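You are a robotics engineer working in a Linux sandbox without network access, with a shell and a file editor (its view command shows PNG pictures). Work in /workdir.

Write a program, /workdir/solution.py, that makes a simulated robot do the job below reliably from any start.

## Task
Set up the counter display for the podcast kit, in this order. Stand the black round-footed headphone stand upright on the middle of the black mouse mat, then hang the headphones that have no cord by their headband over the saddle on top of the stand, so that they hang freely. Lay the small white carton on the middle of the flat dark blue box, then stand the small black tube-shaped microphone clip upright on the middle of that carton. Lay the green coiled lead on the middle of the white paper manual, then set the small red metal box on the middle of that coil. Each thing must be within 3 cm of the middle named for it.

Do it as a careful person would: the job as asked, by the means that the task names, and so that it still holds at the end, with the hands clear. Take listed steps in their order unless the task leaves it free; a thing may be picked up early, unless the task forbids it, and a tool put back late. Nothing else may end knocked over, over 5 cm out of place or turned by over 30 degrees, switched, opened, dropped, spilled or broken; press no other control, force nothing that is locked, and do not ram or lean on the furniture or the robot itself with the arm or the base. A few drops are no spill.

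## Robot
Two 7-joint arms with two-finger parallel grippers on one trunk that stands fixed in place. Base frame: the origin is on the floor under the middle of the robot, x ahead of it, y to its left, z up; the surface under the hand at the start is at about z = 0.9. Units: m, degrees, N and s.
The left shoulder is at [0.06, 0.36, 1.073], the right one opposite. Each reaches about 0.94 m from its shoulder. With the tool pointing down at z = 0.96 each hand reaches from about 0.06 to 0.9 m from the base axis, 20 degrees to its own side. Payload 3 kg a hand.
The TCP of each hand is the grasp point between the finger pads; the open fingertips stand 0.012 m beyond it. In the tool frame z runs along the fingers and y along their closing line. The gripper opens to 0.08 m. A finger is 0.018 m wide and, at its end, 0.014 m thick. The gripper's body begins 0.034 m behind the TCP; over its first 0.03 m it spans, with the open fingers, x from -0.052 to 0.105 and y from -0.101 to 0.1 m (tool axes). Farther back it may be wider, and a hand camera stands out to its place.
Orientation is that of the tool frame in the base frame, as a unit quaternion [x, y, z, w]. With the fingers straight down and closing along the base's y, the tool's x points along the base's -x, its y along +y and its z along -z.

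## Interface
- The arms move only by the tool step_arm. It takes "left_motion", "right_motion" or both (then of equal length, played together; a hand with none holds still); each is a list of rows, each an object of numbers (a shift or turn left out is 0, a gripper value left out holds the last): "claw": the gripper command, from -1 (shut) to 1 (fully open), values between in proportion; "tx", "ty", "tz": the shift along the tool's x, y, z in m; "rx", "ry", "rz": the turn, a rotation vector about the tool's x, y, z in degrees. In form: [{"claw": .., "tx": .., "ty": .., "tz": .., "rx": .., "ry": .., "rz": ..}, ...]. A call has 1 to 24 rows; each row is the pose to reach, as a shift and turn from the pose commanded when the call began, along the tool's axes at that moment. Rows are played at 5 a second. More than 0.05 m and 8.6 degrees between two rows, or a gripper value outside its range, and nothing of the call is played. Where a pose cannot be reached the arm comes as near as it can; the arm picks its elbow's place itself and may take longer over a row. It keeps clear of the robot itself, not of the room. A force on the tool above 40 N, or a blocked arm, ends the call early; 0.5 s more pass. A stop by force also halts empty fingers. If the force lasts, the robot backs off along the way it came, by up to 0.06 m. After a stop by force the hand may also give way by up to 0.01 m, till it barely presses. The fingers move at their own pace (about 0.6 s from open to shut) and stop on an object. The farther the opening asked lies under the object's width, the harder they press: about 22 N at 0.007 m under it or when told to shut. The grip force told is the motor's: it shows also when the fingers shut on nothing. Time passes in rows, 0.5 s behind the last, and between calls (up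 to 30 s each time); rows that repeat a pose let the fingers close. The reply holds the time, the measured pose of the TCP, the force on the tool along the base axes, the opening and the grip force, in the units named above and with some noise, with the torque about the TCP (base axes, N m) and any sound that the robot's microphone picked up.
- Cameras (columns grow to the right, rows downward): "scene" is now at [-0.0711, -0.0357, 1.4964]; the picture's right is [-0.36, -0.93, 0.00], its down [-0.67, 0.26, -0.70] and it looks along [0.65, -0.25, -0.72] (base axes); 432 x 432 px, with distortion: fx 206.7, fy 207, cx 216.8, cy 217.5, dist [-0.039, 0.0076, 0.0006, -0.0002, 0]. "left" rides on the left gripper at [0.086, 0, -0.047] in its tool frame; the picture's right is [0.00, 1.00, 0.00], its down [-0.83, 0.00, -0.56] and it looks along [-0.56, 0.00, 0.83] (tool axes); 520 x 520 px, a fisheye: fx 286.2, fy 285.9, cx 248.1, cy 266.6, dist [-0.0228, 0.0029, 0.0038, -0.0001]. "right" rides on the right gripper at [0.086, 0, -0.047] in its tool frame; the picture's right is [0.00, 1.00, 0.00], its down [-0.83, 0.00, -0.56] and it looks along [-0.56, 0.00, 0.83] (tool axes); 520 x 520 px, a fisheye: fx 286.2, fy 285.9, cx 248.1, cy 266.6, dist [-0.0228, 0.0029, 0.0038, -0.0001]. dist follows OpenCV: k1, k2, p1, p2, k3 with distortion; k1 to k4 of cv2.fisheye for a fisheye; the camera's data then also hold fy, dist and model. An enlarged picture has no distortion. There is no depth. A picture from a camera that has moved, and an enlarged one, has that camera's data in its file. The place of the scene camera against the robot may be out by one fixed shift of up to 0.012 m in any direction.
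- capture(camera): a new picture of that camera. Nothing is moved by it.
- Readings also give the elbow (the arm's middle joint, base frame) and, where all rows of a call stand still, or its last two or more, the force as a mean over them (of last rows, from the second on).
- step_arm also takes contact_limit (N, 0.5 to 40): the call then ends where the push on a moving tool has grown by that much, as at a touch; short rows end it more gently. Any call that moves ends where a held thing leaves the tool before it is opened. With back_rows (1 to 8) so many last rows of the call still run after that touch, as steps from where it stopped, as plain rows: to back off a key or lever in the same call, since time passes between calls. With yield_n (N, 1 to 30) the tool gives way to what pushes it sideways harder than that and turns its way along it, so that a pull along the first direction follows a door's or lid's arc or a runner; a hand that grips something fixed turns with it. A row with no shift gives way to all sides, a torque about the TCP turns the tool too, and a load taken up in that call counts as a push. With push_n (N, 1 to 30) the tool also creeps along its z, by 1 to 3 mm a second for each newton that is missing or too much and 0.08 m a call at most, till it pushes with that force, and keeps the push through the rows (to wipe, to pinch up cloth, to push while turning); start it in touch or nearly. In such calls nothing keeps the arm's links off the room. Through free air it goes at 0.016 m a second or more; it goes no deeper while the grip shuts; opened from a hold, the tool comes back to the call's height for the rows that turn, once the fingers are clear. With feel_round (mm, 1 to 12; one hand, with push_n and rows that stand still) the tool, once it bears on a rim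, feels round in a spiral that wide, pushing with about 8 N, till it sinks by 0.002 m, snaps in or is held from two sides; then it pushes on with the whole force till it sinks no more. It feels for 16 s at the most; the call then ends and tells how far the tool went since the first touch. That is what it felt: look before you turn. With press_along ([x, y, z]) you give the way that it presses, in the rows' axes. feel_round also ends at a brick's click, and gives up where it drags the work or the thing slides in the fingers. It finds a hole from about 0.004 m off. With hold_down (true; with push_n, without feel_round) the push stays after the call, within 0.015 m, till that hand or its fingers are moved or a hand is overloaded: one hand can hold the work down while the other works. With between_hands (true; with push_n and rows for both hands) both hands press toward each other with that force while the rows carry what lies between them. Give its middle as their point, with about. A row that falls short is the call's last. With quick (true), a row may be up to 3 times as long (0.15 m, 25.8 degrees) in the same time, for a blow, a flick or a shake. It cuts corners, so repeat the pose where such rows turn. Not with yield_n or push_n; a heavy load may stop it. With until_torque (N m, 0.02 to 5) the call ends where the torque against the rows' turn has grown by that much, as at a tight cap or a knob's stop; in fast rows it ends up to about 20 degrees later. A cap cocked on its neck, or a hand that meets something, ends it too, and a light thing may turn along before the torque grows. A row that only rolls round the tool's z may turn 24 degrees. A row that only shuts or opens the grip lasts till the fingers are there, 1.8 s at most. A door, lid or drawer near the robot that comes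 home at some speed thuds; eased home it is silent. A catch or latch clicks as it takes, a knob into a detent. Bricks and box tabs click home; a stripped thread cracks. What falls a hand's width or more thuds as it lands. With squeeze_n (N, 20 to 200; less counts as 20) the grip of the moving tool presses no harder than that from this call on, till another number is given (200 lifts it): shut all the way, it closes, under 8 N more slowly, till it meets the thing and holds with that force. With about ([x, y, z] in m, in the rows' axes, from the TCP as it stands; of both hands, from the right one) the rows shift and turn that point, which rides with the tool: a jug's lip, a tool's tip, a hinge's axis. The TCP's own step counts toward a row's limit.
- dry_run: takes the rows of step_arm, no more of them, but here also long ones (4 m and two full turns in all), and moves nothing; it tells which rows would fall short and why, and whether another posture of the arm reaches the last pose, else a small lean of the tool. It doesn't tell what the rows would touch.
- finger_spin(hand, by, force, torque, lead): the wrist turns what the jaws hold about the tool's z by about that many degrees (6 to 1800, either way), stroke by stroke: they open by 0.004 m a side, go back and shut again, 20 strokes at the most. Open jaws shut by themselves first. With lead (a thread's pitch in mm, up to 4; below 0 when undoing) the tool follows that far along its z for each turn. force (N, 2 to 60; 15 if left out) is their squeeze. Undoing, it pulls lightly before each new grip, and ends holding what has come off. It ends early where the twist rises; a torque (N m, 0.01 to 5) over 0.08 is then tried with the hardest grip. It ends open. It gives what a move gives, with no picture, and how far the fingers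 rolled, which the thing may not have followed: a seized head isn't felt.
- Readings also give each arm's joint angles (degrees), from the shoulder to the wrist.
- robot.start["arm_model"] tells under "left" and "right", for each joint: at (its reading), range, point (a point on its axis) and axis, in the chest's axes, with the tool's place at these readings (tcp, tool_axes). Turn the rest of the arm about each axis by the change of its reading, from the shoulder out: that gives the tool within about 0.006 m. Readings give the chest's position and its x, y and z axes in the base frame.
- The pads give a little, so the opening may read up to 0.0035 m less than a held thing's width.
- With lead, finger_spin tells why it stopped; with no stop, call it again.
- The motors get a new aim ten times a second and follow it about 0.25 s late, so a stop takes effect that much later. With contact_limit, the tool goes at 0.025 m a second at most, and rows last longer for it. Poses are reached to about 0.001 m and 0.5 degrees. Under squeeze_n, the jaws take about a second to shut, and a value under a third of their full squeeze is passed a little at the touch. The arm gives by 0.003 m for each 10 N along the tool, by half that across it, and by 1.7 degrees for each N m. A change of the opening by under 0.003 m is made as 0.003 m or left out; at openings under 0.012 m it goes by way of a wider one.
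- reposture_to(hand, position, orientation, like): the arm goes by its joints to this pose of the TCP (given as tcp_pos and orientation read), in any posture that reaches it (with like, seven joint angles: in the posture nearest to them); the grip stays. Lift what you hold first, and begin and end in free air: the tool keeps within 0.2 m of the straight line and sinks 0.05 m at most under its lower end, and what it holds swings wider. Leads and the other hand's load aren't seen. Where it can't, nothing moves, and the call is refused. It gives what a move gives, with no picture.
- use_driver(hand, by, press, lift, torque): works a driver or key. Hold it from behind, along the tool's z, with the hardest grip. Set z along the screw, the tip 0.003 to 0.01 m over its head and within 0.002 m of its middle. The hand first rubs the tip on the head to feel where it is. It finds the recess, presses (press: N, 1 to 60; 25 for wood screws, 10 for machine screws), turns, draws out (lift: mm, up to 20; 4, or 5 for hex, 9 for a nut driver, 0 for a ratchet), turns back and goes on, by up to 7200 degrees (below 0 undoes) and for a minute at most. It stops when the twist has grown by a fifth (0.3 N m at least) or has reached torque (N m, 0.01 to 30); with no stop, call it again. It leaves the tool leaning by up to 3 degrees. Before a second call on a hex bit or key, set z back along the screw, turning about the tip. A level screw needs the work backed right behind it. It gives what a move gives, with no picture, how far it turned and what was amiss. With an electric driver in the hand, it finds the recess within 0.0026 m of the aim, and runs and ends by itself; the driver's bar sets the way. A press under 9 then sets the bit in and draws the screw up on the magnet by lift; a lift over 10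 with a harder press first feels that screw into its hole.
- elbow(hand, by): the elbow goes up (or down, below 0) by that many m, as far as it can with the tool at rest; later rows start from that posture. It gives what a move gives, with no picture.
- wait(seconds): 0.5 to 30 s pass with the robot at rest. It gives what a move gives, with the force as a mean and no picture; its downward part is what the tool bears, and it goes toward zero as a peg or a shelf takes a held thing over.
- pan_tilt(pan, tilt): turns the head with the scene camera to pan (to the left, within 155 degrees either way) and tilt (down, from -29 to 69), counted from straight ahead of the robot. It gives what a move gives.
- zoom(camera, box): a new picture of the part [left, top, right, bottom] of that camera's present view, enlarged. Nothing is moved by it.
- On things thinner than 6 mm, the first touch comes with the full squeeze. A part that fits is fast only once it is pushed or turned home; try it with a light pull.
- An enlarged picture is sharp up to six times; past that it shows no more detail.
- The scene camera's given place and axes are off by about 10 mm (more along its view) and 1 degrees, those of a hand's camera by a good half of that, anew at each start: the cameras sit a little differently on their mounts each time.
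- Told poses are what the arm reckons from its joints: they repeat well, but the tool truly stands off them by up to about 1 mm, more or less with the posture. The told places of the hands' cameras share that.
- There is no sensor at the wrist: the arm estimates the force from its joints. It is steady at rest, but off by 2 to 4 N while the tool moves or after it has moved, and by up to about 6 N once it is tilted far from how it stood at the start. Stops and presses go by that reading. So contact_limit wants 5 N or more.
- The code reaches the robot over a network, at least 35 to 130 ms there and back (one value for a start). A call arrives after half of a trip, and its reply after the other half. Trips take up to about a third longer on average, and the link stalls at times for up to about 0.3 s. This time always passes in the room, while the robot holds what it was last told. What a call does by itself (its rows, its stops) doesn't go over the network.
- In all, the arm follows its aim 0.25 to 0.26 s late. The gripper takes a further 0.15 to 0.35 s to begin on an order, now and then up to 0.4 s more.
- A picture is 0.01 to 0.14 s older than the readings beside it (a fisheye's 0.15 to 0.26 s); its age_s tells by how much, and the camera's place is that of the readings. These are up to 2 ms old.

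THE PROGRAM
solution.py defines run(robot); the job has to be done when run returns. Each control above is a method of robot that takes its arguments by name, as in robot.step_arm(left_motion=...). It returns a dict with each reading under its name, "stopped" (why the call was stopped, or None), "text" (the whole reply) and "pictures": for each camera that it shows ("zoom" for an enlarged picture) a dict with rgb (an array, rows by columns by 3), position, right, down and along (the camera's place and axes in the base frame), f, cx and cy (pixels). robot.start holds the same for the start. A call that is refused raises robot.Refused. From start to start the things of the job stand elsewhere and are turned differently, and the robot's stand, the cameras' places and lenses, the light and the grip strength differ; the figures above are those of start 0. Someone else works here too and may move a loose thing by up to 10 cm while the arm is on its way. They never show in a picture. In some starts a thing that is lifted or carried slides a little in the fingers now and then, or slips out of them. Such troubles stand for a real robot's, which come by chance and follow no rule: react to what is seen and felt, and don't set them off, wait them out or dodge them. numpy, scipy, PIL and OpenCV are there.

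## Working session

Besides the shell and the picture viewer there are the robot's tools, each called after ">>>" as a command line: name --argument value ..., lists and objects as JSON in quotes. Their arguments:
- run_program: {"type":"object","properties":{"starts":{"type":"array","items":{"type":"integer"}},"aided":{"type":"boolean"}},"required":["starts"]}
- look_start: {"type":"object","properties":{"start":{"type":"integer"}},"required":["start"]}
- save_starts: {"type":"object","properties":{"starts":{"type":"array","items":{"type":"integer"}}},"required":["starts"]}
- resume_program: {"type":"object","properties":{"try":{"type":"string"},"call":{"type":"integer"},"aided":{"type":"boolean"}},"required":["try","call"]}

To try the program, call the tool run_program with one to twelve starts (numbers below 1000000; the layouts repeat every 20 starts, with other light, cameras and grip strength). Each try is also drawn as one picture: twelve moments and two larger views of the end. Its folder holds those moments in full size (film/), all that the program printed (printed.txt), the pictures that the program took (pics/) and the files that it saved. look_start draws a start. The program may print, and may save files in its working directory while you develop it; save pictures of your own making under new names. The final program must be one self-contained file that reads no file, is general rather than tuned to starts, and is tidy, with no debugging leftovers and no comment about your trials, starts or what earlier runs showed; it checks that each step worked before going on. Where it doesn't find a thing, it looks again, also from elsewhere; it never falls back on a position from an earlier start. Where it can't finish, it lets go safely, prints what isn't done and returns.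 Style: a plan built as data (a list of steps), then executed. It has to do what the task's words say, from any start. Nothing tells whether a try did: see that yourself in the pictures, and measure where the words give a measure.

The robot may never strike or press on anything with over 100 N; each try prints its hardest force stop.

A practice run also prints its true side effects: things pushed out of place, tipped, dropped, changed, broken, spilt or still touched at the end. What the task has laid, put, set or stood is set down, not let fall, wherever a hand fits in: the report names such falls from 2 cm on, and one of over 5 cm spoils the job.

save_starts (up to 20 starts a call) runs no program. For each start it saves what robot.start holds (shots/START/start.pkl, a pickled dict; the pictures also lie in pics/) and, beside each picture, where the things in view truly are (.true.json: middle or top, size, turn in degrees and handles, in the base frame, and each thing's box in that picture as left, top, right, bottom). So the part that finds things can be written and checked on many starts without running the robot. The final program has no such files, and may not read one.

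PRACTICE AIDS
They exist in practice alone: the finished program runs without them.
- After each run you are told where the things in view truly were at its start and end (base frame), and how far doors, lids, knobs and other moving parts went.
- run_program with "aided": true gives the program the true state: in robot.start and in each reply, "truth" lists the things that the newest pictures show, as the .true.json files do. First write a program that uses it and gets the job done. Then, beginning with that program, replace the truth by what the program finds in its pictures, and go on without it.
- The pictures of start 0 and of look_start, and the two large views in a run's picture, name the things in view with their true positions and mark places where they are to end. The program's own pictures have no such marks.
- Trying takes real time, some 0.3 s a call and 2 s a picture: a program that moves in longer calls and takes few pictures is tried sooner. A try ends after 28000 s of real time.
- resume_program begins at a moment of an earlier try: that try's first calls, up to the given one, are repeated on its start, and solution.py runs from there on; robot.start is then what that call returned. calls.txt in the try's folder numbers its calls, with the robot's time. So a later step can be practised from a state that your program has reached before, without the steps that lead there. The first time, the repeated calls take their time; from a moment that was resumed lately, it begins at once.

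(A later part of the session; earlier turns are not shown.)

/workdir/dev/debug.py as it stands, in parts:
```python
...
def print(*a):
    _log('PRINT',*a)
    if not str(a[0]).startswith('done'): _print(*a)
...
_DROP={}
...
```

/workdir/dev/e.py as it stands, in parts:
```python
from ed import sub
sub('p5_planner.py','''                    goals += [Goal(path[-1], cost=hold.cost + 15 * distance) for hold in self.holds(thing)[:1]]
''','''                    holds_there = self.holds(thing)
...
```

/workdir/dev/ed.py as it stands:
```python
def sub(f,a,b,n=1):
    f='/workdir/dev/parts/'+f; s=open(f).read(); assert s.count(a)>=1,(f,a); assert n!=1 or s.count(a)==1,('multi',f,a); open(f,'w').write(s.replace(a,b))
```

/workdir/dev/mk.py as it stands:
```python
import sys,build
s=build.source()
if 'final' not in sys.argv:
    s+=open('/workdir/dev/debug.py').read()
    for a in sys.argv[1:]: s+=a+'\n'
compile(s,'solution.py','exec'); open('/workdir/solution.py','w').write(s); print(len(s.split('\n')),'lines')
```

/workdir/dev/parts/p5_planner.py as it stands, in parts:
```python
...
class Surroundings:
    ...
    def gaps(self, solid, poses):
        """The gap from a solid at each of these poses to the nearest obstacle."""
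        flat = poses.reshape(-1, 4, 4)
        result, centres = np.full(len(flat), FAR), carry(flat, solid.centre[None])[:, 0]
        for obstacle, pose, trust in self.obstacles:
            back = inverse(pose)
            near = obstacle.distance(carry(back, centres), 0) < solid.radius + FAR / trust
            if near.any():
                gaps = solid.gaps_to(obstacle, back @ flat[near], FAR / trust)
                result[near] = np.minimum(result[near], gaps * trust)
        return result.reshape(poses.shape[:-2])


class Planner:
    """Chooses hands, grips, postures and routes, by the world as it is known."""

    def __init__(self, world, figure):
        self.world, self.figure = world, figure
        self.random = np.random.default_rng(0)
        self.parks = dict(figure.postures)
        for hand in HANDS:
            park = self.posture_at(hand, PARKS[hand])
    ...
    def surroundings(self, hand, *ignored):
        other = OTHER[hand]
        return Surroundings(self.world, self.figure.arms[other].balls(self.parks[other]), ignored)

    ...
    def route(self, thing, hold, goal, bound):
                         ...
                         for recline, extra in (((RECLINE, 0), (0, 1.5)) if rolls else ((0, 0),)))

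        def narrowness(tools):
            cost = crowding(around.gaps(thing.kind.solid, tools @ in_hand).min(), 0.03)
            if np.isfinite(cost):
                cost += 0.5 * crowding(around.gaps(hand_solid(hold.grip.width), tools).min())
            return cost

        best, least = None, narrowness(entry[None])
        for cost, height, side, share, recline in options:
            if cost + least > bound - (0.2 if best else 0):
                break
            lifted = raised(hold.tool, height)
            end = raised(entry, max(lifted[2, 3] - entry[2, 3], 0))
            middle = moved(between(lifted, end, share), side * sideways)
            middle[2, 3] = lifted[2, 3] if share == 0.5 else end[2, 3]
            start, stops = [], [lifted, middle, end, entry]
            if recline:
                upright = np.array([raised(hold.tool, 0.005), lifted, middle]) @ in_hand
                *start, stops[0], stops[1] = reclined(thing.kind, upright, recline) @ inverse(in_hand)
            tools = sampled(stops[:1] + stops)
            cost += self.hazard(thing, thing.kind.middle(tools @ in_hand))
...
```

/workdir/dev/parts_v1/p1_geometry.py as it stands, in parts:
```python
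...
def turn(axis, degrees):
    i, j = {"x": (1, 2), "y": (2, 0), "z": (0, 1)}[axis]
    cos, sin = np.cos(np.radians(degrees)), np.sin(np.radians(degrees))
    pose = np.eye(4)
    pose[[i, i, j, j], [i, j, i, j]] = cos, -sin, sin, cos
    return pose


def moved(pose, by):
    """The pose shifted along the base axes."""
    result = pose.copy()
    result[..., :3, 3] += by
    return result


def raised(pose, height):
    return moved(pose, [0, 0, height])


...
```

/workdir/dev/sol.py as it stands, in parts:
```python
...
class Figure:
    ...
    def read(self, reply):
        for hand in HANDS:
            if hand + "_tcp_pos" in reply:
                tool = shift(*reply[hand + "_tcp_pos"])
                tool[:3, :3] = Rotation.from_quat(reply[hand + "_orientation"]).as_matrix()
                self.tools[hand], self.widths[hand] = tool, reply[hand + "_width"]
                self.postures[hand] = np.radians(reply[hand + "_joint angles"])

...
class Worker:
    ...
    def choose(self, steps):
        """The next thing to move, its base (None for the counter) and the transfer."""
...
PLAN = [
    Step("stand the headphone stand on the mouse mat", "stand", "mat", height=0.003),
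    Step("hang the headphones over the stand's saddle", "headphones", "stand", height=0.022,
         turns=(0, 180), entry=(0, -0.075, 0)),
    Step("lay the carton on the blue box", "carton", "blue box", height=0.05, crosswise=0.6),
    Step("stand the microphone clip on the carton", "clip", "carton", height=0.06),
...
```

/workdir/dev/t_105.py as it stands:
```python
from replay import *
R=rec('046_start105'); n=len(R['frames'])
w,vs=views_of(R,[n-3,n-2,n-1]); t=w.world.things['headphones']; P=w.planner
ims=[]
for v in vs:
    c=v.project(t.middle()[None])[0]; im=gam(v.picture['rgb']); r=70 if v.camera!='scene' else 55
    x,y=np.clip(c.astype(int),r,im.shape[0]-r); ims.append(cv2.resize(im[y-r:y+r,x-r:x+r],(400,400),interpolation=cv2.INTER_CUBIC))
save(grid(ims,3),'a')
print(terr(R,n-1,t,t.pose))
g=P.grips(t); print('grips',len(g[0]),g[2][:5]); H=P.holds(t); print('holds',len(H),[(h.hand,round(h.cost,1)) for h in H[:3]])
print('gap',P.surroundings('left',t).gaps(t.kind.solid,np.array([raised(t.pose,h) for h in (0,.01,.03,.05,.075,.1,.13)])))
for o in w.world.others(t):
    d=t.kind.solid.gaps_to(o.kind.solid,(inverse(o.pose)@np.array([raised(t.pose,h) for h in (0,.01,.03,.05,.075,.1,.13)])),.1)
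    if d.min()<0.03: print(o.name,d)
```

View /workdir/view/a.png

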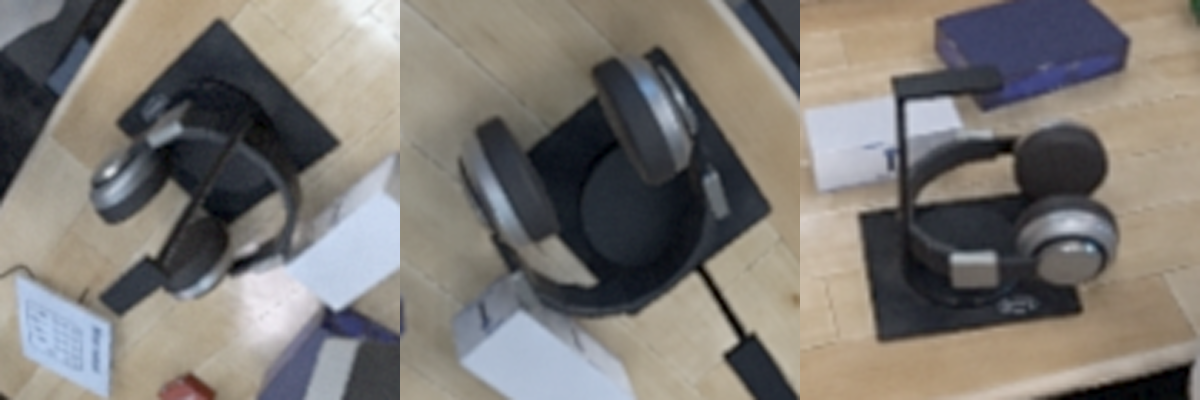

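```bash
cd /workdir/dev; python - <<'E'
from ed import sub
sub('p5_planner.py','''        return result.reshape(poses.shape[:-2])

''','''        return result.reshape(poses.shape[:-2])

    def loosening(self, thing):
        """A short level shift that takes a thing, as it is lifted, away from a tall one that it touches."""
        lifted = np.array([raised(thing.pose, height) for height in (0.03, 0.075)])
        if self.gaps(thing.kind.solid, lifted)[-1] > 0.006:
            return np.zeros(3)
        return max((0.015 * turn("z", yaw)[:3, 0] for yaw in range(0, 360, 30)),
                   key=lambda way: self.gaps(thing.kind.solid, moved(lifted, way)).sum())

''')
sub('p5_planner.py','''        best, least = None, narrowness(entry[None])
''','''        best, least, loosened = None, narrowness(entry[None]), moved(hold.tool, around.loosening(thing))
''')
sub('p5_planner.py','''            lifted = raised(hold.tool, height)
''','''            lifted = raised(loosened, height)
''')
E
grep -n "^def moved" -A8 parts/p1_geometry.py; cat >> t_105.py <<'E'
print(P.surroundings('left',t).loosening(t))
t0=time.process_time(); T=w.choose(PLAN[1:2]); print(T[1] and T[1].name,T[2].cost,time.process_time()-t0,[r[:3,3] for r in [T[2].hold.tool]+T[2].route])
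E
python t_105.py | tail -3
```

```text
37:def moved(pose, by):
38-    """The pose shifted along the base axes."""
39-    result = pose.copy()
40-    result[..., :3, 3] += by
41-    return result
42-
43-
44-def raised(pose, height):
45-    return moved(pose, [0, 0, height])
stand [-0.0005 -0.0005 -0.0005 -0.0004 -0.0004 -0.0003 -0.0003]
[-0.0075 -0.013   0.    ]
None 8.480443419867981 23.908545855 [array([ 0.4384, -0.303 ,  0.9684]), array([ 0.4309, -0.316 ,  0.9984]), array([ 0.415 , -0.3646,  0.9984]), array([ 0.3675, -0.5102,  0.9984]), array([ 0.3675, -0.5102,  0.9883])]
```

```bash
cd /workdir/dev; python mk.py "_RESUME=('046_start105',-1)" "_ONLY=['stand','headphones']"
```

```text
2333 lines
```

>>> resume_program --try "046_start105" --call 41 --aided true

```text
start 105: the program crashed; ended at 88 s after 0 calls; force stops 0; side effects: none; picture: runs/047_start105/film.png
truly, at the start (base frame, m): headphone stand middle [0.334, 0.101, 1.011], turned 106.0 degrees; mouse mat middle [0.372, -0.178, 0.901], turned 85.0 degrees; spare headphones middle [0.302, -0.413, 1.004], turned 118.0 degrees; headphone stand saddle top [0.334, 0.101, 1.121], turned 106.0 degrees; microphone carton middle [0.534, -0.133, 0.93], turned 0.0 degrees; adapter box middle [0.662, -0.348, 0.925], turned 10.0 degrees; microphone clip middle [0.36, 0.308, 0.935], turned -167.0 degrees; coiled lead middle [0.687, -0.653, 0.915], turned -81.0 degrees; manual middle [0.392, -0.692, 0.907], turned -69.0 degrees; direct box middle [0.566, -0.603, 0.912], turned -98.0 degrees
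truly, at the end (base frame, m): headphone stand middle [0.373, -0.175, 1.014], turned -5.0 degrees; mouse mat middle [0.372, -0.178, 0.901], turned 85.0 degrees; spare headphones middle [0.399, -0.225, 0.944], turned 162.0 degrees; headphone stand saddle top [0.373, -0.175, 1.124], turned -5.0 degrees; microphone carton middle [0.534, -0.133, 0.93], turned 0.0 degrees; adapter box middle [0.662, -0.348, 0.925], turned 10.0 degrees; microphone clip middle [0.36, 0.308, 0.935], turned -167.0 degrees; coiled lead middle [0.687, -0.653, 0.915], turned -81.0 degrees; manual middle [0.392, -0.692, 0.907], turned -69.0 degrees; direct box middle [0.566, -0.603, 0.912], turned -98.0 degrees
truly, parts that move: rear case latch turns from 0 (shut) to 80 (open) degrees: -0 at the start, -0 to -0 on the way, -0 at the end; channel four level knob turns from 0 (shut) to 270 (open) degrees: 110 at the start, 110 to 110 on the way, 110 at the end; channel four bass knob turns from 0 (shut) to 270 (open) degrees: 70 at the start, 70 to 70 on the way, 70 at the end; channel three level knob turns from 0 (shut) to 270 (open) degrees: 160 at the start, 160 to 160 on the way, 160 at the end; channel three bass knob turns from 0 (shut) to 270 (open) degrees: 110 at the start, 110 to 110 on the way, 110 at the end; channel four treble knob turns from 0 (shut) to 270 (open) degrees: 135 at the start, 135 to 135 on the way, 135 at the end; channel two level knob turns from 0 (shut) to 270 (open) degrees: 135 at the start, 135 to 135 on the way, 135 at the end; case lid turns from 0 (shut) to 88 (open) degrees: 0 at the start, 0 to 0 on the way, 0 at the end
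Traceback (most recent call last):
  File "solution.py", line 2328, in run
    rng=np.random.default_rng(int(abs(robot.start['pictures']['scene']['position'][0])*1e6))
                                      ~~~~~~~~~~~~~~~~~~~~~~~^^^^^^^^^
KeyError: 'scene'
```

```bash
cd /workdir/dev; python - <<'E'
s=open('debug.py').read()
s=s.replace("    rng=np.random.default_rng(int(abs(robot.start['pictures']['scene']['position'][0])*1e6))\n    for n in _RANDROP: _DROP[n]=rng.uniform(0,0.7)","    for k,n in enumerate(_RANDROP): _DROP[n]=np.random.default_rng(k+int(abs(robot.start['pictures']['scene']['position'][0])*1e6)).uniform(0,0.7)")
open('debug.py','w').write(s)
E
python mk.py "_RESUME=('046_start105',-1)" "_ONLY=['stand','headphones']"
```

```text
2332 lines
```

>>> resume_program --try "046_start105" --call 41 --aided true

```text
start 105: the program ran to its end; ended at 185 s after 43 calls; force stops 0; side effects: none; picture: runs/048_start105/film.png
truly, at the start (base frame, m): headphone stand middle [0.334, 0.101, 1.011], turned 106.0 degrees; mouse mat middle [0.372, -0.178, 0.901], turned 85.0 degrees; spare headphones middle [0.302, -0.413, 1.004], turned 118.0 degrees; headphone stand saddle top [0.334, 0.101, 1.121], turned 106.0 degrees; microphone carton middle [0.534, -0.133, 0.93], turned 0.0 degrees; adapter box middle [0.662, -0.348, 0.925], turned 10.0 degrees; microphone clip middle [0.36, 0.308, 0.935], turned -167.0 degrees; coiled lead middle [0.687, -0.653, 0.915], turned -81.0 degrees; manual middle [0.392, -0.692, 0.907], turned -69.0 degrees; direct box middle [0.566, -0.603, 0.912], turned -98.0 degrees
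truly, at the end (base frame, m): headphone stand middle [0.373, -0.175, 1.014], turned -5.0 degrees; mouse mat middle [0.372, -0.178, 0.901], turned 85.0 degrees; spare headphones middle [0.373, -0.175, 1.032], turned 177.0 degrees; headphone stand saddle top [0.373, -0.175, 1.124], turned -5.0 degrees; microphone carton middle [0.534, -0.133, 0.93], turned 0.0 degrees; adapter box middle [0.662, -0.348, 0.925], turned 10.0 degrees; microphone clip middle [0.36, 0.308, 0.935], turned -167.0 degrees; coiled lead middle [0.687, -0.653, 0.915], turned -81.0 degrees; manual middle [0.392, -0.692, 0.907], turned -69.0 degrees; direct box middle [0.566, -0.603, 0.912], turned -98.0 degrees
truly, parts that move: rear case latch turns from 0 (shut) to 80 (open) degrees: -0 at the start, -0 to -0 on the way, -0 at the end; case lid turns from 0 (shut) to 88 (open) degrees: 0 at the start, 0 to 0 on the way, 0 at the end
```

```bash
cd /workdir/dev; python mk.py "_RANDROP=['stand','carton','clip','coil','red box']"
```

```text
2331 lines
```

>>> run_program --starts '[101,103,106,108,112,114,118]' --aided true

```text
start 101: the program ran to its end; ended at 344 s after 218 calls; force stops 0; side effects: none; picture: runs/049_start101/film.png
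truly, at the start (base frame, m): headphone stand middle [0.549, 0.234, 1.011], turned 21.0 degrees; mouse mat middle [0.37, 0.029, 0.901], turned -178.0 degrees; spare headphones middle [0.532, -0.262, 1.004], turned -11.0 degrees; headphone stand saddle top [0.549, 0.234, 1.121], turned 21.0 degrees; microphone carton middle [0.765, 0.362, 0.93], turned 0.0 degrees; adapter box middle [0.697, -0.029, 0.925], turned 83.0 degrees; microphone clip middle [0.372, 0.51, 0.935], turned -75.0 degrees; coiled lead middle [0.782, -0.433, 0.915], turned -57.0 degrees; manual middle [0.484, -0.585, 0.907], turned -71.0 degrees; direct box middle [0.798, -0.221, 0.912], turned 156.0 degrees
truly, at the end (base frame, m): headphone stand middle [0.37, 0.029, 1.014], turned 32.0 degrees; mouse mat middle [0.37, 0.029, 0.901], turned -178.0 degrees; spare headphones middle [0.371, 0.028, 1.032], turned 29.0 degrees; headphone stand saddle top [0.371, 0.028, 1.124], turned 32.0 degrees; microphone carton middle [0.697, -0.029, 0.98], turned 83.0 degrees; adapter box middle [0.697, -0.029, 0.925], turned 83.0 degrees; microphone clip middle [0.696, -0.03, 1.045], turned -76.0 degrees; coiled lead middle [0.488, -0.585, 0.926], turned -71.0 degrees; manual middle [0.484, -0.585, 0.907], turned -71.0 degrees; direct box middle [0.502, -0.581, 0.953], turned 133.0 degrees; rear case latch middle [0.171, -0.726, 1.174], turned to -0.0 degrees (shut 0.0, open 80.0)
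truly, parts that move: rear case latch turns from 0 (shut) to 80 (open) degrees: -0 at the start, -0 to -0 on the way, -0 at the end; channel four level knob turns from 0 (shut) to 270 (open) degrees: 110 at the start, 110 to 110 on the way, 110 at the end; channel four bass knob turns from 0 (shut) to 270 (open) degrees: 70 at the start, 70 to 70 on the way, 70 at the end; channel four treble knob turns from 0 (shut) to 270 (open) degrees: 135 at the start, 135 to 135 on the way, 135 at the end; channel four input slides from 0 (shut) to 0 (open) mm: -0 at the start, -0 to -0 on the way, -0 at the end; channel three level knob turns from 0 (shut) to 270 (open) degrees: 160 at the start, 160 to 160 on the way, 160 at the end; channel three bass knob turns from 0 (shut) to 270 (open) degrees: 110 at the start, 110 to 110 on the way, 110 at the end; channel three treble knob turns from 0 (shut) to 270 (open) degrees: 70 at the start, 70 to 70 on the way, 70 at the end
stand the headphone stand on the mouse mat: stand not where it was
stand the headphone stand on the mouse mat: stand slipped in the fingers
lay the carton on the blue box: carton slipped in the fingers
stand the microphone clip on the carton: clip slipped in the fingers
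lay the coiled lead on the manual: coil slipped in the fingers
set the red box on the coil: red box slipped in the fingers

start 103: the program ran to its end; ended at 531 s after 285 calls; force stops 0; side effects: mic clip tipped; mic clip was dropped, not set down; picture: runs/049_start103/film.png
truly, at the start (base frame, m): headphone stand middle [0.569, 0.198, 1.011], turned -178.0 degrees; mouse mat middle [0.416, 0.004, 0.901], turned 44.0 degrees; spare headphones middle [0.416, -0.251, 1.004], turned 7.0 degrees; headphone stand saddle top [0.569, 0.198, 1.121], turned -178.0 degrees; microphone carton middle [0.817, 0.113, 0.93], turned 0.0 degrees; adapter box middle [0.75, -0.125, 0.925], turned 109.0 degrees; microphone clip middle [0.467, 0.35, 0.935], turned 45.0 degrees; coiled lead middle [0.72, -0.514, 0.915], turned 36.0 degrees; manual middle [0.391, -0.501, 0.907], turned 91.0 degrees; direct box middle [0.664, -0.286, 0.912], turned -18.0 degrees
truly, at the end (base frame, m): headphone stand middle [0.415, 0.005, 1.014], turned 14.0 degrees; mouse mat middle [0.416, 0.004, 0.901], turned 44.0 degrees; spare headphones middle [0.416, 0.004, 1.032], turned 14.0 degrees; headphone stand saddle top [0.416, 0.005, 1.124], turned 14.0 degrees; microphone carton middle [0.751, -0.125, 0.98], turned 79.0 degrees; adapter box middle [0.75, -0.125, 0.925], turned 109.0 degrees; microphone clip middle [0.723, 0.0, 0.917], turned 87.0 degrees; coiled lead middle [0.395, -0.5, 0.926], turned -59.0 degrees; manual middle [0.391, -0.502, 0.907], turned 91.0 degrees; direct box middle [0.406, -0.493, 0.953], turned -36.0 degrees; rear case latch middle [0.22, -0.726, 1.174], turned to -0.0 degrees (shut 0.0, open 80.0); boom forearm middle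 [0.199, 0.695, 1.275], turned to -0.0 degrees (shut -40.0, open 60.0)
truly, parts that move: case lid turns from 0 (shut) to 88 (open) degrees: 0 at the start, 0 to 0 on the way, 0 at the end; rear case latch turns from 0 (shut) to 80 (open) degrees: -0 at the start, -0 to -0 on the way, -0 at the end; front case latch turns from 0 (shut) to 80 (open) degrees: -0 at the start, -0 to -0 on the way, -0 at the end; boom forearm turns from -40 (shut) to 60 (open) degrees: -0 at the start, -0 to -0 on the way, -0 at the end; channel four level knob turns from 0 (shut) to 270 (open) degrees: 110 at the start, 110 to 110 on the way, 110 at the end; channel four bass knob turns from 0 (shut) to 270 (open) degrees: 70 at the start, 70 to 70 on the way, 70 at the end; channel four treble knob turns from 0 (shut) to 270 (open) degrees: 135 at the start, 135 to 135 on the way, 135 at the end; channel three level knob turns from 0 (shut) to 270 (open) degrees: 160 at the start, 160 to 160 on the way, 160 at the end
stand the headphone stand on the mouse mat: stand slipped in the fingers
lay the carton on the blue box: carton slipped in the fingers
stand the microphone clip on the carton: clip slipped in the fingers
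stand the microphone clip on the carton: no way to move the clip
stand the microphone clip on the carton: no way to move the clip
stand the microphone clip on the carton: no way to move the clip
stand the microphone clip on the carton: no way to move the clip
stand the microphone clip on the carton: no way to move the clip
stand the microphone clip on the carton: no way to move the clip
stand the microphone clip on the carton: no way to move the clip
stand the microphone clip on the carton: no way to move the clip
stand the microphone clip on the carton: no way to move the clip
stand the microphone clip on the carton: no way to move the clip
stand the microphone clip on the carton: no way to move the clip
lay the coiled lead on the manual: coil slipped in the fingers
lay the coiled lead on the manual: the fingers met something on their way to the coil
lay the coiled lead on the manual: coil slipped in the fingers
lay the coiled lead on the manual: coil slipped in the fingers
set the red box on the coil: red box slipped in the fingers
NOT DONE: stand the microphone clip on the carton

start 106: the program ran to its end; ended at 398 s after 221 calls; force stops 0; side effects: none; picture: runs/049_start106/film.png
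truly, at the start (base frame, m): headphone stand middle [0.446, 0.141, 1.011], turned -52.0 degrees; mouse mat middle [0.375, -0.178, 0.901], turned 93.0 degrees; spare headphones middle [0.459, -0.417, 1.004], turned -159.0 degrees; headphone stand saddle top [0.446, 0.141, 1.121], turned -52.0 degrees; microphone carton middle [0.633, 0.077, 0.93], turned 0.0 degrees; adapter box middle [0.742, -0.157, 0.925], turned 175.0 degrees; microphone clip middle [0.339, 0.298, 0.935], turned 28.0 degrees; coiled lead middle [0.644, -0.51, 0.915], turned -4.0 degrees; manual middle [0.441, -0.661, 0.907], turned -157.0 degrees; direct box middle [0.695, -0.365, 0.912], turned 15.0 degrees
truly, at the end (base frame, m): headphone stand middle [0.375, -0.178, 1.014], turned 4.0 degrees; mouse mat middle [0.375, -0.178, 0.901], turned 93.0 degrees; spare headphones middle [0.375, -0.179, 1.032], turned -176.0 degrees; headphone stand saddle top [0.375, -0.179, 1.124], turned 4.0 degrees; microphone carton middle [0.742, -0.158, 0.98], turned -5.0 degrees; adapter box middle [0.742, -0.157, 0.925], turned 175.0 degrees; microphone clip middle [0.741, -0.157, 1.045], turned 110.0 degrees; coiled lead middle [0.439, -0.668, 0.926], turned -7.0 degrees; manual middle [0.441, -0.664, 0.907], turned -157.0 degrees; direct box middle [0.442, -0.655, 0.953], turned 21.0 degrees; rear case latch middle [0.17, -0.726, 1.174], turned to -0.0 degrees (shut 0.0, open 80.0)
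truly, parts that move: rear case latch turns from 0 (shut) to 80 (open) degrees: -0 at the start, -0 to -0 on the way, -0 at the end; channel four level knob turns from 0 (shut) to 270 (open) degrees: 110 at the start, 110 to 110 on the way, 110 at the end; channel four bass knob turns from 0 (shut) to 270 (open) degrees: 70 at the start, 70 to 70 on the way, 70 at the end; channel three level knob turns from 0 (shut) to 270 (open) degrees: 160 at the start, 160 to 160 on the way, 160 at the end; channel four treble knob turns from 0 (shut) to 270 (open) degrees: 135 at the start, 135 to 135 on the way, 135 at the end; channel three bass knob turns from 0 (shut) to 270 (open) degrees: 110 at the start, 110 to 110 on the way, 110 at the end; channel two level knob turns from 0 (shut) to 270 (open) degrees: 135 at the start, 135 to 135 on the way, 135 at the end; channel four input slides from 0 (shut) to 0 (open) mm: -0 at the start, -0 to -0 on the way, -0 at the end
stand the headphone stand on the mouse mat: stand slipped in the fingers
lay the carton on the blue box: carton slipped in the fingers
stand the microphone clip on the carton: clip slipped in the fingers
lay the coiled lead on the manual: coil slipped in the fingers
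set the red box on the coil: red box slipped in the fingers
set the red box on the coil: red box not where it was

start 108: the program ran to its end; ended at 477 s after 267 calls; force stops 0; side effects: none; picture: runs/049_start108/film.png
truly, at the start (base frame, m): headphone stand middle [0.435, 0.053, 1.011], turned 19.0 degrees; mouse mat middle [0.5, -0.132, 0.901], turned -90.0 degrees; spare headphones middle [0.422, -0.314, 1.004], turned -1.0 degrees; headphone stand saddle top [0.435, 0.053, 1.121], turned 19.0 degrees; microphone carton middle [0.685, 0.005, 0.93], turned 0.0 degrees; adapter box middle [0.779, -0.226, 0.925], turned -176.0 degrees; microphone clip middle [0.394, 0.478, 0.935], turned -20.0 degrees; coiled lead middle [0.67, -0.594, 0.915], turned -11.0 degrees; manual middle [0.435, -0.667, 0.907], turned -133.0 degrees; direct box middle [0.621, -0.37, 0.912], turned 89.0 degrees
truly, at the end (base frame, m): headphone stand middle [0.5, -0.13, 1.014], turned 0.0 degrees; mouse mat middle [0.5, -0.132, 0.901], turned -90.0 degrees; spare headphones middle [0.501, -0.131, 1.032], turned -1.0 degrees; headphone stand saddle top [0.5, -0.13, 1.124], turned 0.0 degrees; microphone carton middle [0.779, -0.227, 0.98], turned 4.0 degrees; adapter box middle [0.779, -0.226, 0.925], turned -176.0 degrees; microphone clip middle [0.779, -0.225, 1.045], turned 167.0 degrees; coiled lead middle [0.42, -0.688, 0.926], turned -10.0 degrees; manual middle [0.424, -0.688, 0.907], turned -127.0 degrees; direct box middle [0.42, -0.673, 0.953], turned 146.0 degrees; rear case latch middle [0.221, -0.726, 1.174], turned to -0.0 degrees (shut 0.0, open 80.0); boom forearm middle [0.199, 0.695, 1.275], turned to -0.0 degrees (shut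 -40.0, open 60.0)
truly, parts that move: rear case latch turns from 0 (shut) to 80 (open) degrees: -0 at the start, -0 to -0 on the way, -0 at the end; case lid turns from 0 (shut) to 88 (open) degrees: 0 at the start, 0 to 0 on the way, 0 at the end; front case latch turns from 0 (shut) to 80 (open) degrees: -0 at the start, -0 to -0 on the way, -0 at the end; boom forearm turns from -40 (shut) to 60 (open) degrees: -0 at the start, -0 to -0 on the way, -0 at the end; channel four level knob turns from 0 (shut) to 270 (open) degrees: 110 at the start, 110 to 110 on the way, 110 at the end; channel four bass knob turns from 0 (shut) to 270 (open) degrees: 70 at the start, 70 to 70 on the way, 70 at the end; channel three level knob turns from 0 (shut) to 270 (open) degrees: 160 at the start, 160 to 160 on the way, 160 at the end; channel four treble knob turns from 0 (shut) to 270 (open) degrees: 135 at the start, 135 to 135 on the way, 135 at the end
stand the headphone stand on the mouse mat: stand not where it was
stand the headphone stand on the mouse mat: stand slipped in the fingers
lay the carton on the blue box: carton slipped in the fingers
stand the microphone clip on the carton: clip slipped in the fingers
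lay the coiled lead on the manual: coil slipped in the fingers
set the red box on the coil: red box slipped in the fingers
set the red box on the coil: the fingers did not close on the red box as they should

start 112: the program ran to its end; ended at 518 s after 288 calls; force stops 0; side effects: none; picture: runs/049_start112/film.png
truly, at the start (base frame, m): headphone stand middle [0.421, 0.19, 1.011], turned 138.0 degrees; mouse mat middle [0.473, -0.021, 0.901], turned -97.0 degrees; spare headphones middle [0.397, -0.299, 1.004], turned 92.0 degrees; headphone stand saddle top [0.421, 0.19, 1.121], turned 138.0 degrees; microphone carton middle [0.733, 0.074, 0.93], turned 0.0 degrees; adapter box middle [0.786, -0.164, 0.925], turned -38.0 degrees; microphone clip middle [0.461, 0.576, 0.935], turned 25.0 degrees; coiled lead middle [0.744, -0.658, 0.915], turned 123.0 degrees; manual middle [0.494, -0.621, 0.907], turned 21.0 degrees; direct box middle [0.708, -0.421, 0.912], turned -135.0 degrees
truly, at the end (base frame, m): headphone stand middle [0.474, -0.02, 1.014], turned 23.0 degrees; mouse mat middle [0.473, -0.021, 0.901], turned -97.0 degrees; spare headphones middle [0.474, -0.02, 1.032], turned 24.0 degrees; headphone stand saddle top [0.474, -0.02, 1.124], turned 23.0 degrees; microphone carton middle [0.817, -0.199, 0.98], turned -40.0 degrees; adapter box middle [0.787, -0.164, 0.925], turned -38.0 degrees; microphone clip middle [0.805, -0.2, 1.045], turned 14.0 degrees; coiled lead middle [0.493, -0.621, 0.926], turned 141.0 degrees; manual middle [0.495, -0.622, 0.907], turned 21.0 degrees; direct box middle [0.503, -0.609, 0.953], turned 166.0 degrees; rear case latch middle [0.171, -0.726, 1.174], turned to -0.0 degrees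 (shut 0.0, open 80.0)
truly, parts that move: rear case latch turns from 0 (shut) to 80 (open) degrees: -0 at the start, -0 to -0 on the way, -0 at the end; channel four level knob turns from 0 (shut) to 270 (open) degrees: 110 at the start, 110 to 110 on the way, 110 at the end; channel four bass knob turns from 0 (shut) to 270 (open) degrees: 70 at the start, 70 to 70 on the way, 70 at the end; channel three level knob turns from 0 (shut) to 270 (open) degrees: 160 at the start, 160 to 160 on the way, 160 at the end; channel four treble knob turns from 0 (shut) to 270 (open) degrees: 135 at the start, 135 to 135 on the way, 135 at the end; channel three bass knob turns from 0 (shut) to 270 (open) degrees: 110 at the start, 110 to 110 on the way, 110 at the end; channel two level knob turns from 0 (shut) to 270 (open) degrees: 135 at the start, 135 to 135 on the way, 135 at the end; channel three treble knob turns from 0 (shut) to 270 (open) degrees: 70 at the start, 70 to 70 on the way, 70 at the end
stand the headphone stand on the mouse mat: stand slipped in the fingers
stand the headphone stand on the mouse mat: stand not where it was
lay the carton on the blue box: carton slipped in the fingers
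lay the carton on the blue box: carton not where it was
lay the carton on the blue box: carton lying another way up
stand the microphone clip on the carton: clip slipped in the fingers
lay the coiled lead on the manual: coil slipped in the fingers
lay the coiled lead on the manual: coil slipped in the fingers
set the red box on the coil: red box slipped in the fingers
NOT DONE: lay the carton on the blue box

start 114: the program ran to its end; ended at 403 s after 219 calls; force stops 0; side effects: none; picture: runs/049_start114/film.png
truly, at the start (base frame, m): headphone stand middle [0.383, 0.141, 1.011], turned -38.0 degrees; mouse mat middle [0.422, -0.116, 0.901], turned 146.0 degrees; spare headphones middle [0.452, -0.369, 1.004], turned -42.0 degrees; headphone stand saddle top [0.383, 0.141, 1.121], turned -38.0 degrees; microphone carton middle [0.769, 0.061, 0.93], turned 0.0 degrees; adapter box middle [0.77, -0.194, 0.925], turned -133.0 degrees; microphone clip middle [0.556, 0.129, 0.935], turned 80.0 degrees; coiled lead middle [0.7, -0.645, 0.915], turned 104.0 degrees; manual middle [0.492, -0.664, 0.907], turned -103.0 degrees; direct box middle [0.652, -0.439, 0.912], turned 46.0 degrees
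truly, at the end (base frame, m): headphone stand middle [0.424, -0.115, 1.014], turned -4.0 degrees; mouse mat middle [0.422, -0.116, 0.901], turned 146.0 degrees; spare headphones middle [0.424, -0.119, 1.032], turned -5.0 degrees; headphone stand saddle top [0.424, -0.116, 1.124], turned -4.0 degrees; microphone carton middle [0.771, -0.195, 0.98], turned -103.0 degrees; adapter box middle [0.77, -0.194, 0.925], turned -133.0 degrees; microphone clip middle [0.769, -0.197, 1.045], turned -92.0 degrees; coiled lead middle [0.49, -0.664, 0.926], turned 107.0 degrees; manual middle [0.492, -0.665, 0.907], turned -103.0 degrees; direct box middle [0.505, -0.658, 0.953], turned 84.0 degrees; boom forearm middle [0.149, 0.595, 1.275], turned to -0.0 degrees (shut -40.0, open 60.0)
truly, parts that move: rear case latch turns from 0 (shut) to 80 (open) degrees: -0 at the start, -0 to -0 on the way, -0 at the end; boom forearm turns from -40 (shut) to 60 (open) degrees: -0 at the start, -0 to -0 on the way, -0 at the end; channel four level knob turns from 0 (shut) to 270 (open) degrees: 110 at the start, 110 to 110 on the way, 110 at the end; channel four bass knob turns from 0 (shut) to 270 (open) degrees: 70 at the start, 70 to 70 on the way, 70 at the end; channel three level knob turns from 0 (shut) to 270 (open) degrees: 160 at the start, 160 to 160 on the way, 160 at the end; channel four treble knob turns from 0 (shut) to 270 (open) degrees: 135 at the start, 135 to 135 on the way, 135 at the end; channel three bass knob turns from 0 (shut) to 270 (open) degrees: 110 at the start, 110 to 110 on the way, 110 at the end; channel two level knob turns from 0 (shut) to 270 (open) degrees: 135 at the start, 135 to 135 on the way, 135 at the end
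stand the headphone stand on the mouse mat: stand slipped in the fingers
lay the carton on the blue box: carton slipped in the fingers
stand the microphone clip on the carton: clip slipped in the fingers
lay the coiled lead on the manual: coil slipped in the fingers
set the red box on the coil: red box not where it was
set the red box on the coil: red box slipped in the fingers

start 118: the program ran to its end; ended at 374 s after 226 calls; force stops 0; side effects: none; picture: runs/049_start118/film.png
truly, at the start (base frame, m): headphone stand middle [0.55, 0.05, 1.011], turned -87.0 degrees; mouse mat middle [0.412, -0.146, 0.901], turned 178.0 degrees; spare headphones middle [0.343, -0.363, 1.004], turned -38.0 degrees; headphone stand saddle top [0.55, 0.05, 1.121], turned -87.0 degrees; microphone carton middle [0.796, -0.087, 0.93], turned 0.0 degrees; adapter box middle [0.656, -0.224, 0.925], turned -14.0 degrees; microphone clip middle [0.466, 0.237, 0.935], turned 48.0 degrees; coiled lead middle [0.75, -0.499, 0.915], turned 69.0 degrees; manual middle [0.476, -0.65, 0.907], turned -172.0 degrees; direct box middle [0.598, -0.461, 0.912], turned 5.0 degrees
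truly, at the end (base frame, m): headphone stand middle [0.412, -0.147, 1.014], turned -1.0 degrees; mouse mat middle [0.412, -0.146, 0.901], turned 178.0 degrees; spare headphones middle [0.412, -0.147, 1.032], turned 0.0 degrees; headphone stand saddle top [0.412, -0.147, 1.124], turned -1.0 degrees; microphone carton middle [0.655, -0.222, 0.98], turned -14.0 degrees; adapter box middle [0.656, -0.224, 0.925], turned -14.0 degrees; microphone clip middle [0.654, -0.222, 1.045], turned 59.0 degrees; coiled lead middle [0.476, -0.651, 0.926], turned 68.0 degrees; manual middle [0.477, -0.651, 0.907], turned -172.0 degrees; direct box middle [0.488, -0.661, 0.951], turned 42.0 degrees; rear case latch middle [0.171, -0.726, 1.174], turned to -0.0 degrees (shut 0.0, open 80.0)
truly, parts that move: rear case latch turns from 0 (shut) to 80 (open) degrees: -0 at the start, -0 to -0 on the way, -0 at the end; channel four level knob turns from 0 (shut) to 270 (open) degrees: 110 at the start, 110 to 110 on the way, 110 at the end; channel four bass knob turns from 0 (shut) to 270 (open) degrees: 70 at the start, 70 to 70 on the way, 70 at the end; channel four treble knob turns from 0 (shut) to 270 (open) degrees: 135 at the start, 135 to 135 on the way, 135 at the end; channel three level knob turns from 0 (shut) to 270 (open) degrees: 160 at the start, 160 to 160 on the way, 160 at the end; channel three bass knob turns from 0 (shut) to 270 (open) degrees: 110 at the start, 110 to 110 on the way, 110 at the end; channel four input slides from 0 (shut) to 0 (open) mm: -0 at the start, -0 to -0 on the way, -0 at the end; case lid turns from 0 (shut) to 88 (open) degrees: 0 at the start, 0 to 0 on the way, 0 at the end
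stand the headphone stand on the mouse mat: stand slipped in the fingers
lay the carton on the blue box: carton slipped in the fingers
lay the carton on the blue box: carton slipped in the fingers
stand the microphone clip on the carton: clip slipped in the fingers
lay the coiled lead on the manual: coil not where it was
lay the coiled lead on the manual: coil slipped in the fingers
set the red box on the coil: red box slipped in the fingers
```

```bash
cd /workdir/dev; ls; wc -l parts/*; grep "CHOOSE\|PRINT\|LOCATE\|lowered\|held\|REVIEWED" runs/049_start112/log.txt | cut -c1-260 | head -100
```

```text
build.py
col.py
common.py
debug.py
draw.py
e.py
e1.py
e2.py
e3.py
e4.py
e5.py
ed.py
explib.py
final_v1.py
final_v2.py
final_v3.py
final_v4.py
final_v5.py
geo.py
kin.py
last_full.py
lg
mk.py
montage.py
mounts12.pkl
odd
parts
parts_v1
pics.py
replay.py
shape0.py
show.py
sm
sol.py
t.py
t1.py
t_105.py
t_62.py
t_arm.py
t_ax.py
t_b.py
t_bias.py
t_c.py
t_clipfall.py
t_close.py
t_coil.py
t_drop.py
t_edge.py
t_f.py
t_f2.py
t_f3.py
t_fall.py
t_find.py
t_h.py
t_ink.py
t_lean.py
t_move.py
t_move2.py
t_oth.py
t_pad.py
t_pic.py
t_plan.py
t_q.py
t_r.py
t_roll.py
t_shape.py
t_side.py
t_synth.py
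t_w.py
x_coil.py
x_lean.py
   216 parts/p1_geometry.py
   326 parts/p2_kit.py
   400 parts/p3_vision.py
   158 parts/p4_arm.py
   492 parts/p5_planner.py
   222 parts/p6_body.py
   355 parts/p7_worker.py
    27 parts/p8_plan.py
  2196 totalgrep: runs/049_start112/log.txt: No such file or directory
```

```bash
cd /workdir; ls; ls runs | tail -30; grep "CHOOSE\|PRINT\|LOCATE\|lowered\|held\|REVIEWED" runs/049_start112/log.txt | cut -c1-260 | head -100
```

```text
dev
pics
runs
shots
solution.py
start0
view
042_start1030
042_start1031
042_start1032
042_start1033
042_start1034
042_start1035
042_start1036
042_start1037
042_start1038
042_start1039
043_start1036
044_start1036
045_start1036
046_start100
046_start102
046_start105
046_start107
046_start109
046_start111
046_start113
046_start116
047_start105
048_start105
049_start101
049_start103
049_start106
049_start108
049_start112
049_start114
049_start118
[ 10.3 #9] CHOOSE stand -> mat left cost 0.0/0.9 lean 0 h 3 2.1s
[ 53.9 #18] step_arm l rows 12 [0.438 0.112 1.148] w 0.0 g 24.9 F [-1.0, 0.8, -1.5] stopped in row 11 (left hand): the held thing left the tool; the commanded pose is now the measured one
[ 57.8 #20] PRINT stand the headphone stand on the mouse mat: stand slipped in the fingers
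[ 60.3 #24]   LOCATE stand  q 0.97 v 3 at [0.433 0.139 1.013] y101 t0 ERR 0 -1 1 a-4 (tilt 1) 0.6s
[ 60.3 #24] REVIEWED inf inf inf inf inf inf 1.1s
[ 60.3 #24] CHOOSE stand -> mat left cost 0.0/0.8 lean 0 h 3 1.4s
[ 69.4 #29] PRINT stand the headphone stand on the mouse mat: stand not where it was
[ 72.0 #33]   LOCATE stand  q 0.99 v 3 at [0.491 0.211 1.011] y115 t0 ERR 0 0 0 a0 (tilt 0) 0.6s
[ 72.0 #33] REVIEWED inf inf inf inf inf inf 1.1s
[ 72.0 #33] CHOOSE stand -> mat left cost 0.0/0.8 lean 0 h 3 2.0s
[ 90.6 #43]   held stand q 0.76 n 38 moved 0 mm 0 at [ 0.473 -0.019  1.035] y22 t0 ERR 0 0 4 a0 (tilt 0)
[ 94.4 #45]   lowered True dz 3.4
[100.7 #51] REVIEWED 2 inf inf inf inf inf 0.7s
[100.7 #51] CHOOSE headphones -> stand right cost 0.0/1.1 lean 0 h 2 1.4s
[118.2 #61]   held headphones q 0.89 n 63 moved 0 mm 0 at [ 0.503 -0.089  1.051] y23 t0 ERR 1 0 1 a0 (tilt 1)
[121.2 #63]   held headphones q 0.87 n 50 moved 0 mm 0 at [ 0.475 -0.021  1.052] y22 t0 ERR 2 0 1 a0 (tilt 1)
[124.8 #65]   lowered True dz 6.4
[131.1 #71] REVIEWED 1 1 inf inf inf inf 0.9s
[131.1 #71] CHOOSE carton -> blue box right cost 1.3/2.3 lean 14 h 3 1.8s
[154.7 #84] PRINT lay the carton on the blue box: carton slipped in the fingers
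[157.8 #88]   LOCATE carton  q 0.97 v 3 at [ 0.717 -0.048  0.931] y138 t0 ERR 3 -2 -4 a-50 (tilt 90) 0.9s
[157.8 #88] REVIEWED 1 1 inf inf inf inf 1.7s
[157.8 #88] CHOOSE carton -> counter right cost 0.0/1.1 lean 0 h -1 4.5s
[168.5 #90] PRINT lay the carton on the blue box: carton not where it was
[172.0 #94]   LOCATE carton  q 0.96 v 3 at [ 0.717 -0.048  0.931] y138 t0 ERR 3 -2 -4 a-50 (tilt 90) 0.9s
[172.0 #94] REVIEWED 2 1 inf inf inf inf 1.7s
[172.0 #94] CHOOSE carton -> counter right cost 0.0/1.0 lean 0 h -1 3.9s
[181.3 #96] PRINT lay the carton on the blue box: carton lying another way up
[184.9 #100] REVIEWED 2 2 inf inf inf inf 0.7s
[184.9 #100] CHOOSE carton -> counter right cost 2.5/8.4 lean 0 h 5 15.8s
[218.4 #111]   held carton q 0.56 n 9 moved 0 mm 0 at [ 0.38  -0.36   1.003] y150 t89 ERR 1 -1 0 a-1 (tilt 90)
[222.2 #113]   lowered True dz 0.5
[228.9 #119] REVIEWED 1 1 inf inf inf inf 0.8s
[228.9 #119] CHOOSE carton -> blue box right cost 3.1/4.9 lean 30 h 5 5.3s
[251.8 #130]   held carton q 0.61 n 85 moved 0 mm 0 at [ 0.789 -0.164  1.002] y141 t0 ERR 0 0 0 a0 (tilt 0)
[256.6 #134]   lowered True dz -0.3
[263.7 #140] REVIEWED 1 1 1 inf inf inf 0.9s
[263.7 #140] CHOOSE clip -> counter left cost 0.0/1.1 lean 0 h 3 8.5s
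[292.2 #153] PRINT stand the microphone clip on the carton: clip slipped in the fingers
[294.1 #157]   LOCATE clip  q 0.94 v 3 at [0.459 0.528 0.935] y-1 t0 ERR -1 0 0 a0 (tilt 0) 0.8s
[294.1 #157] REVIEWED 1 0 1 inf inf inf 1.6s
[294.1 #157] CHOOSE clip -> counter left cost 0.0/1.1 lean 0 h 3 11.0s
[320.8 #167]   held clip q 0.81 n 21 moved 0 mm 0 at [0.455 0.29  0.956] y0 t0 ERR 1 1 -1 a0 (tilt 1)
[324.7 #169]   lowered True dz -0.2
[330.7 #175] REVIEWED 1 1 1 inf inf inf 0.7s
[330.7 #175] CHOOSE clip -> carton right cost 0.2/0.8 lean 15 h 3 1.4s
[353.2 #186]   held clip q 0.78 n 18 moved 9 mm 7 at [ 0.791 -0.164  1.065] y-7 t6 ERR 5 0 22 a0 (tilt 1)
[353.2 #188]   LOCATE carton  q 0.94 v 3 at [ 0.817 -0.199  0.981] y139 t0 ERR 0 0 1 a0 (tilt 0) 1.2s
[357.4 #190]   held clip q 0.78 n 18 moved 0 mm 0 at [ 0.817 -0.199  1.068] y-10 t0 ERR 7 0 21 a0 (tilt 6)
[360.1 #192]   lowered False dz 22.2
[361.8 #194]   held clip q 0.78 n 18 moved 0 mm 0 at [ 0.816 -0.198  1.067] y-10 t0 ERR 7 1 21 a0 (tilt 6)
[364.6 #196]   lowered True dz 21.7
[371.9 #202] REVIEWED 1 1 43 11 inf inf 0.6s
[371.9 #202] CHOOSE coil -> manual right cost 0.0/0.2 lean 0 h 3 0.5s
[385.4 #211] step_arm r rows 9 [ 0.672 -0.687  0.954] w 0.0 g 24.8 F [0.9, 0.9, -0.7] stopped in row 4 (right hand): the held thing left the tool; the commanded pose is now the measured one
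[389.3 #213] PRINT lay the coiled lead on the manual: coil slipped in the fingers
[392.3 #217]   LOCATE coil  q 0.95 v 3 at [ 0.742 -0.66   0.915] y127 t0 ERR 0 1 0 a5 (tilt 0) 3.8s
[392.3 #217] REVIEWED 1 1 44 11 inf inf 4.5s
[392.3 #217] CHOOSE coil -> manual right cost 0.0/0.3 lean 0 h 3 0.6s
[410.0 #226] step_arm r rows 17 [ 0.623 -0.681  0.958] w 0.0 g 24.7 F [0.3, 0.6, -0.2] stopped in row 7 (right hand): the held thing left the tool; the commanded pose is now the measured one
[413.9 #228] PRINT lay the coiled lead on the manual: coil slipped in the fingers
[416.9 #232]   LOCATE coil  q 0.94 v 3 at [ 0.703 -0.658  0.915] y129 t0 ERR 0 2 0 a10 (tilt 0) 3.2s
[416.9 #232] REVIEWED 1 1 44 11 inf inf 3.7s
[416.9 #232] CHOOSE coil -> manual right cost 0.0/0.3 lean 0 h 3 0.6s
[435.7 #242]   held coil q 0.84 n 117 moved 0 mm 0 at [ 0.495 -0.621  0.949] y141 t1 ERR 4 0 -1 a0 (tilt 2)
[440.4 #244]   lowered True dz -2.1
[446.5 #250] REVIEWED 1 1 43 11 2 inf 0.9s
[446.5 #250] CHOOSE red box -> coil right cost 0.0/1.0 lean 0 h 3 0.4s
[465.9 #263] PRINT set the red box on the coil: red box slipped in the fingers
[467.9 #267]   LOCATE red box  q 0.95 v 3 at [ 0.692 -0.438  0.912] y40 t0 ERR 1 0 0 a0 (tilt 0) 0.2s
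[467.9 #267] REVIEWED 1 1 44 11 3 inf 1.0s
[467.9 #267] CHOOSE red box -> coil right cost 0.0/1.0 lean 0 h 3 0.5s
[483.5 #277]   held red box q 0.81 n 22 moved 0 mm 0 at [ 0.502 -0.609  0.976] y-12 t1 ERR 1 -1 0 a0 (tilt 2)
[488.0 #279]   lowered True dz -0.1
[493.6 #285]   LOCATE coil  q 0.79 v 3 at [ 0.493 -0.62   0.928] y142 t1 ERR 0 1 2 a1 (tilt 2) 8.8s
[505.8 #287]   LOCATE coil  q 0.80 v 4 at [ 0.493 -0.621  0.928] y141 t1 ERR 0 0 2 a1 (tilt 2) 10.5s
[505.8 #287] REVIEWED 1 1 43 11 2 16 20.6s
[518.3 #288] PRINT done: stand the headphone stand on the mouse mat
[518.3 #288] PRINT done: hang the headphones over the stand's saddle
[518.3 #288] PRINT NOT DONE: lay the carton on the blue box
[518.3 #288] PRINT done: stand the microphone clip on the carton
[518.3 #288] PRINT done: lay the coiled lead on the manual
[518.3 #288] PRINT done: set the red box on the coil
```

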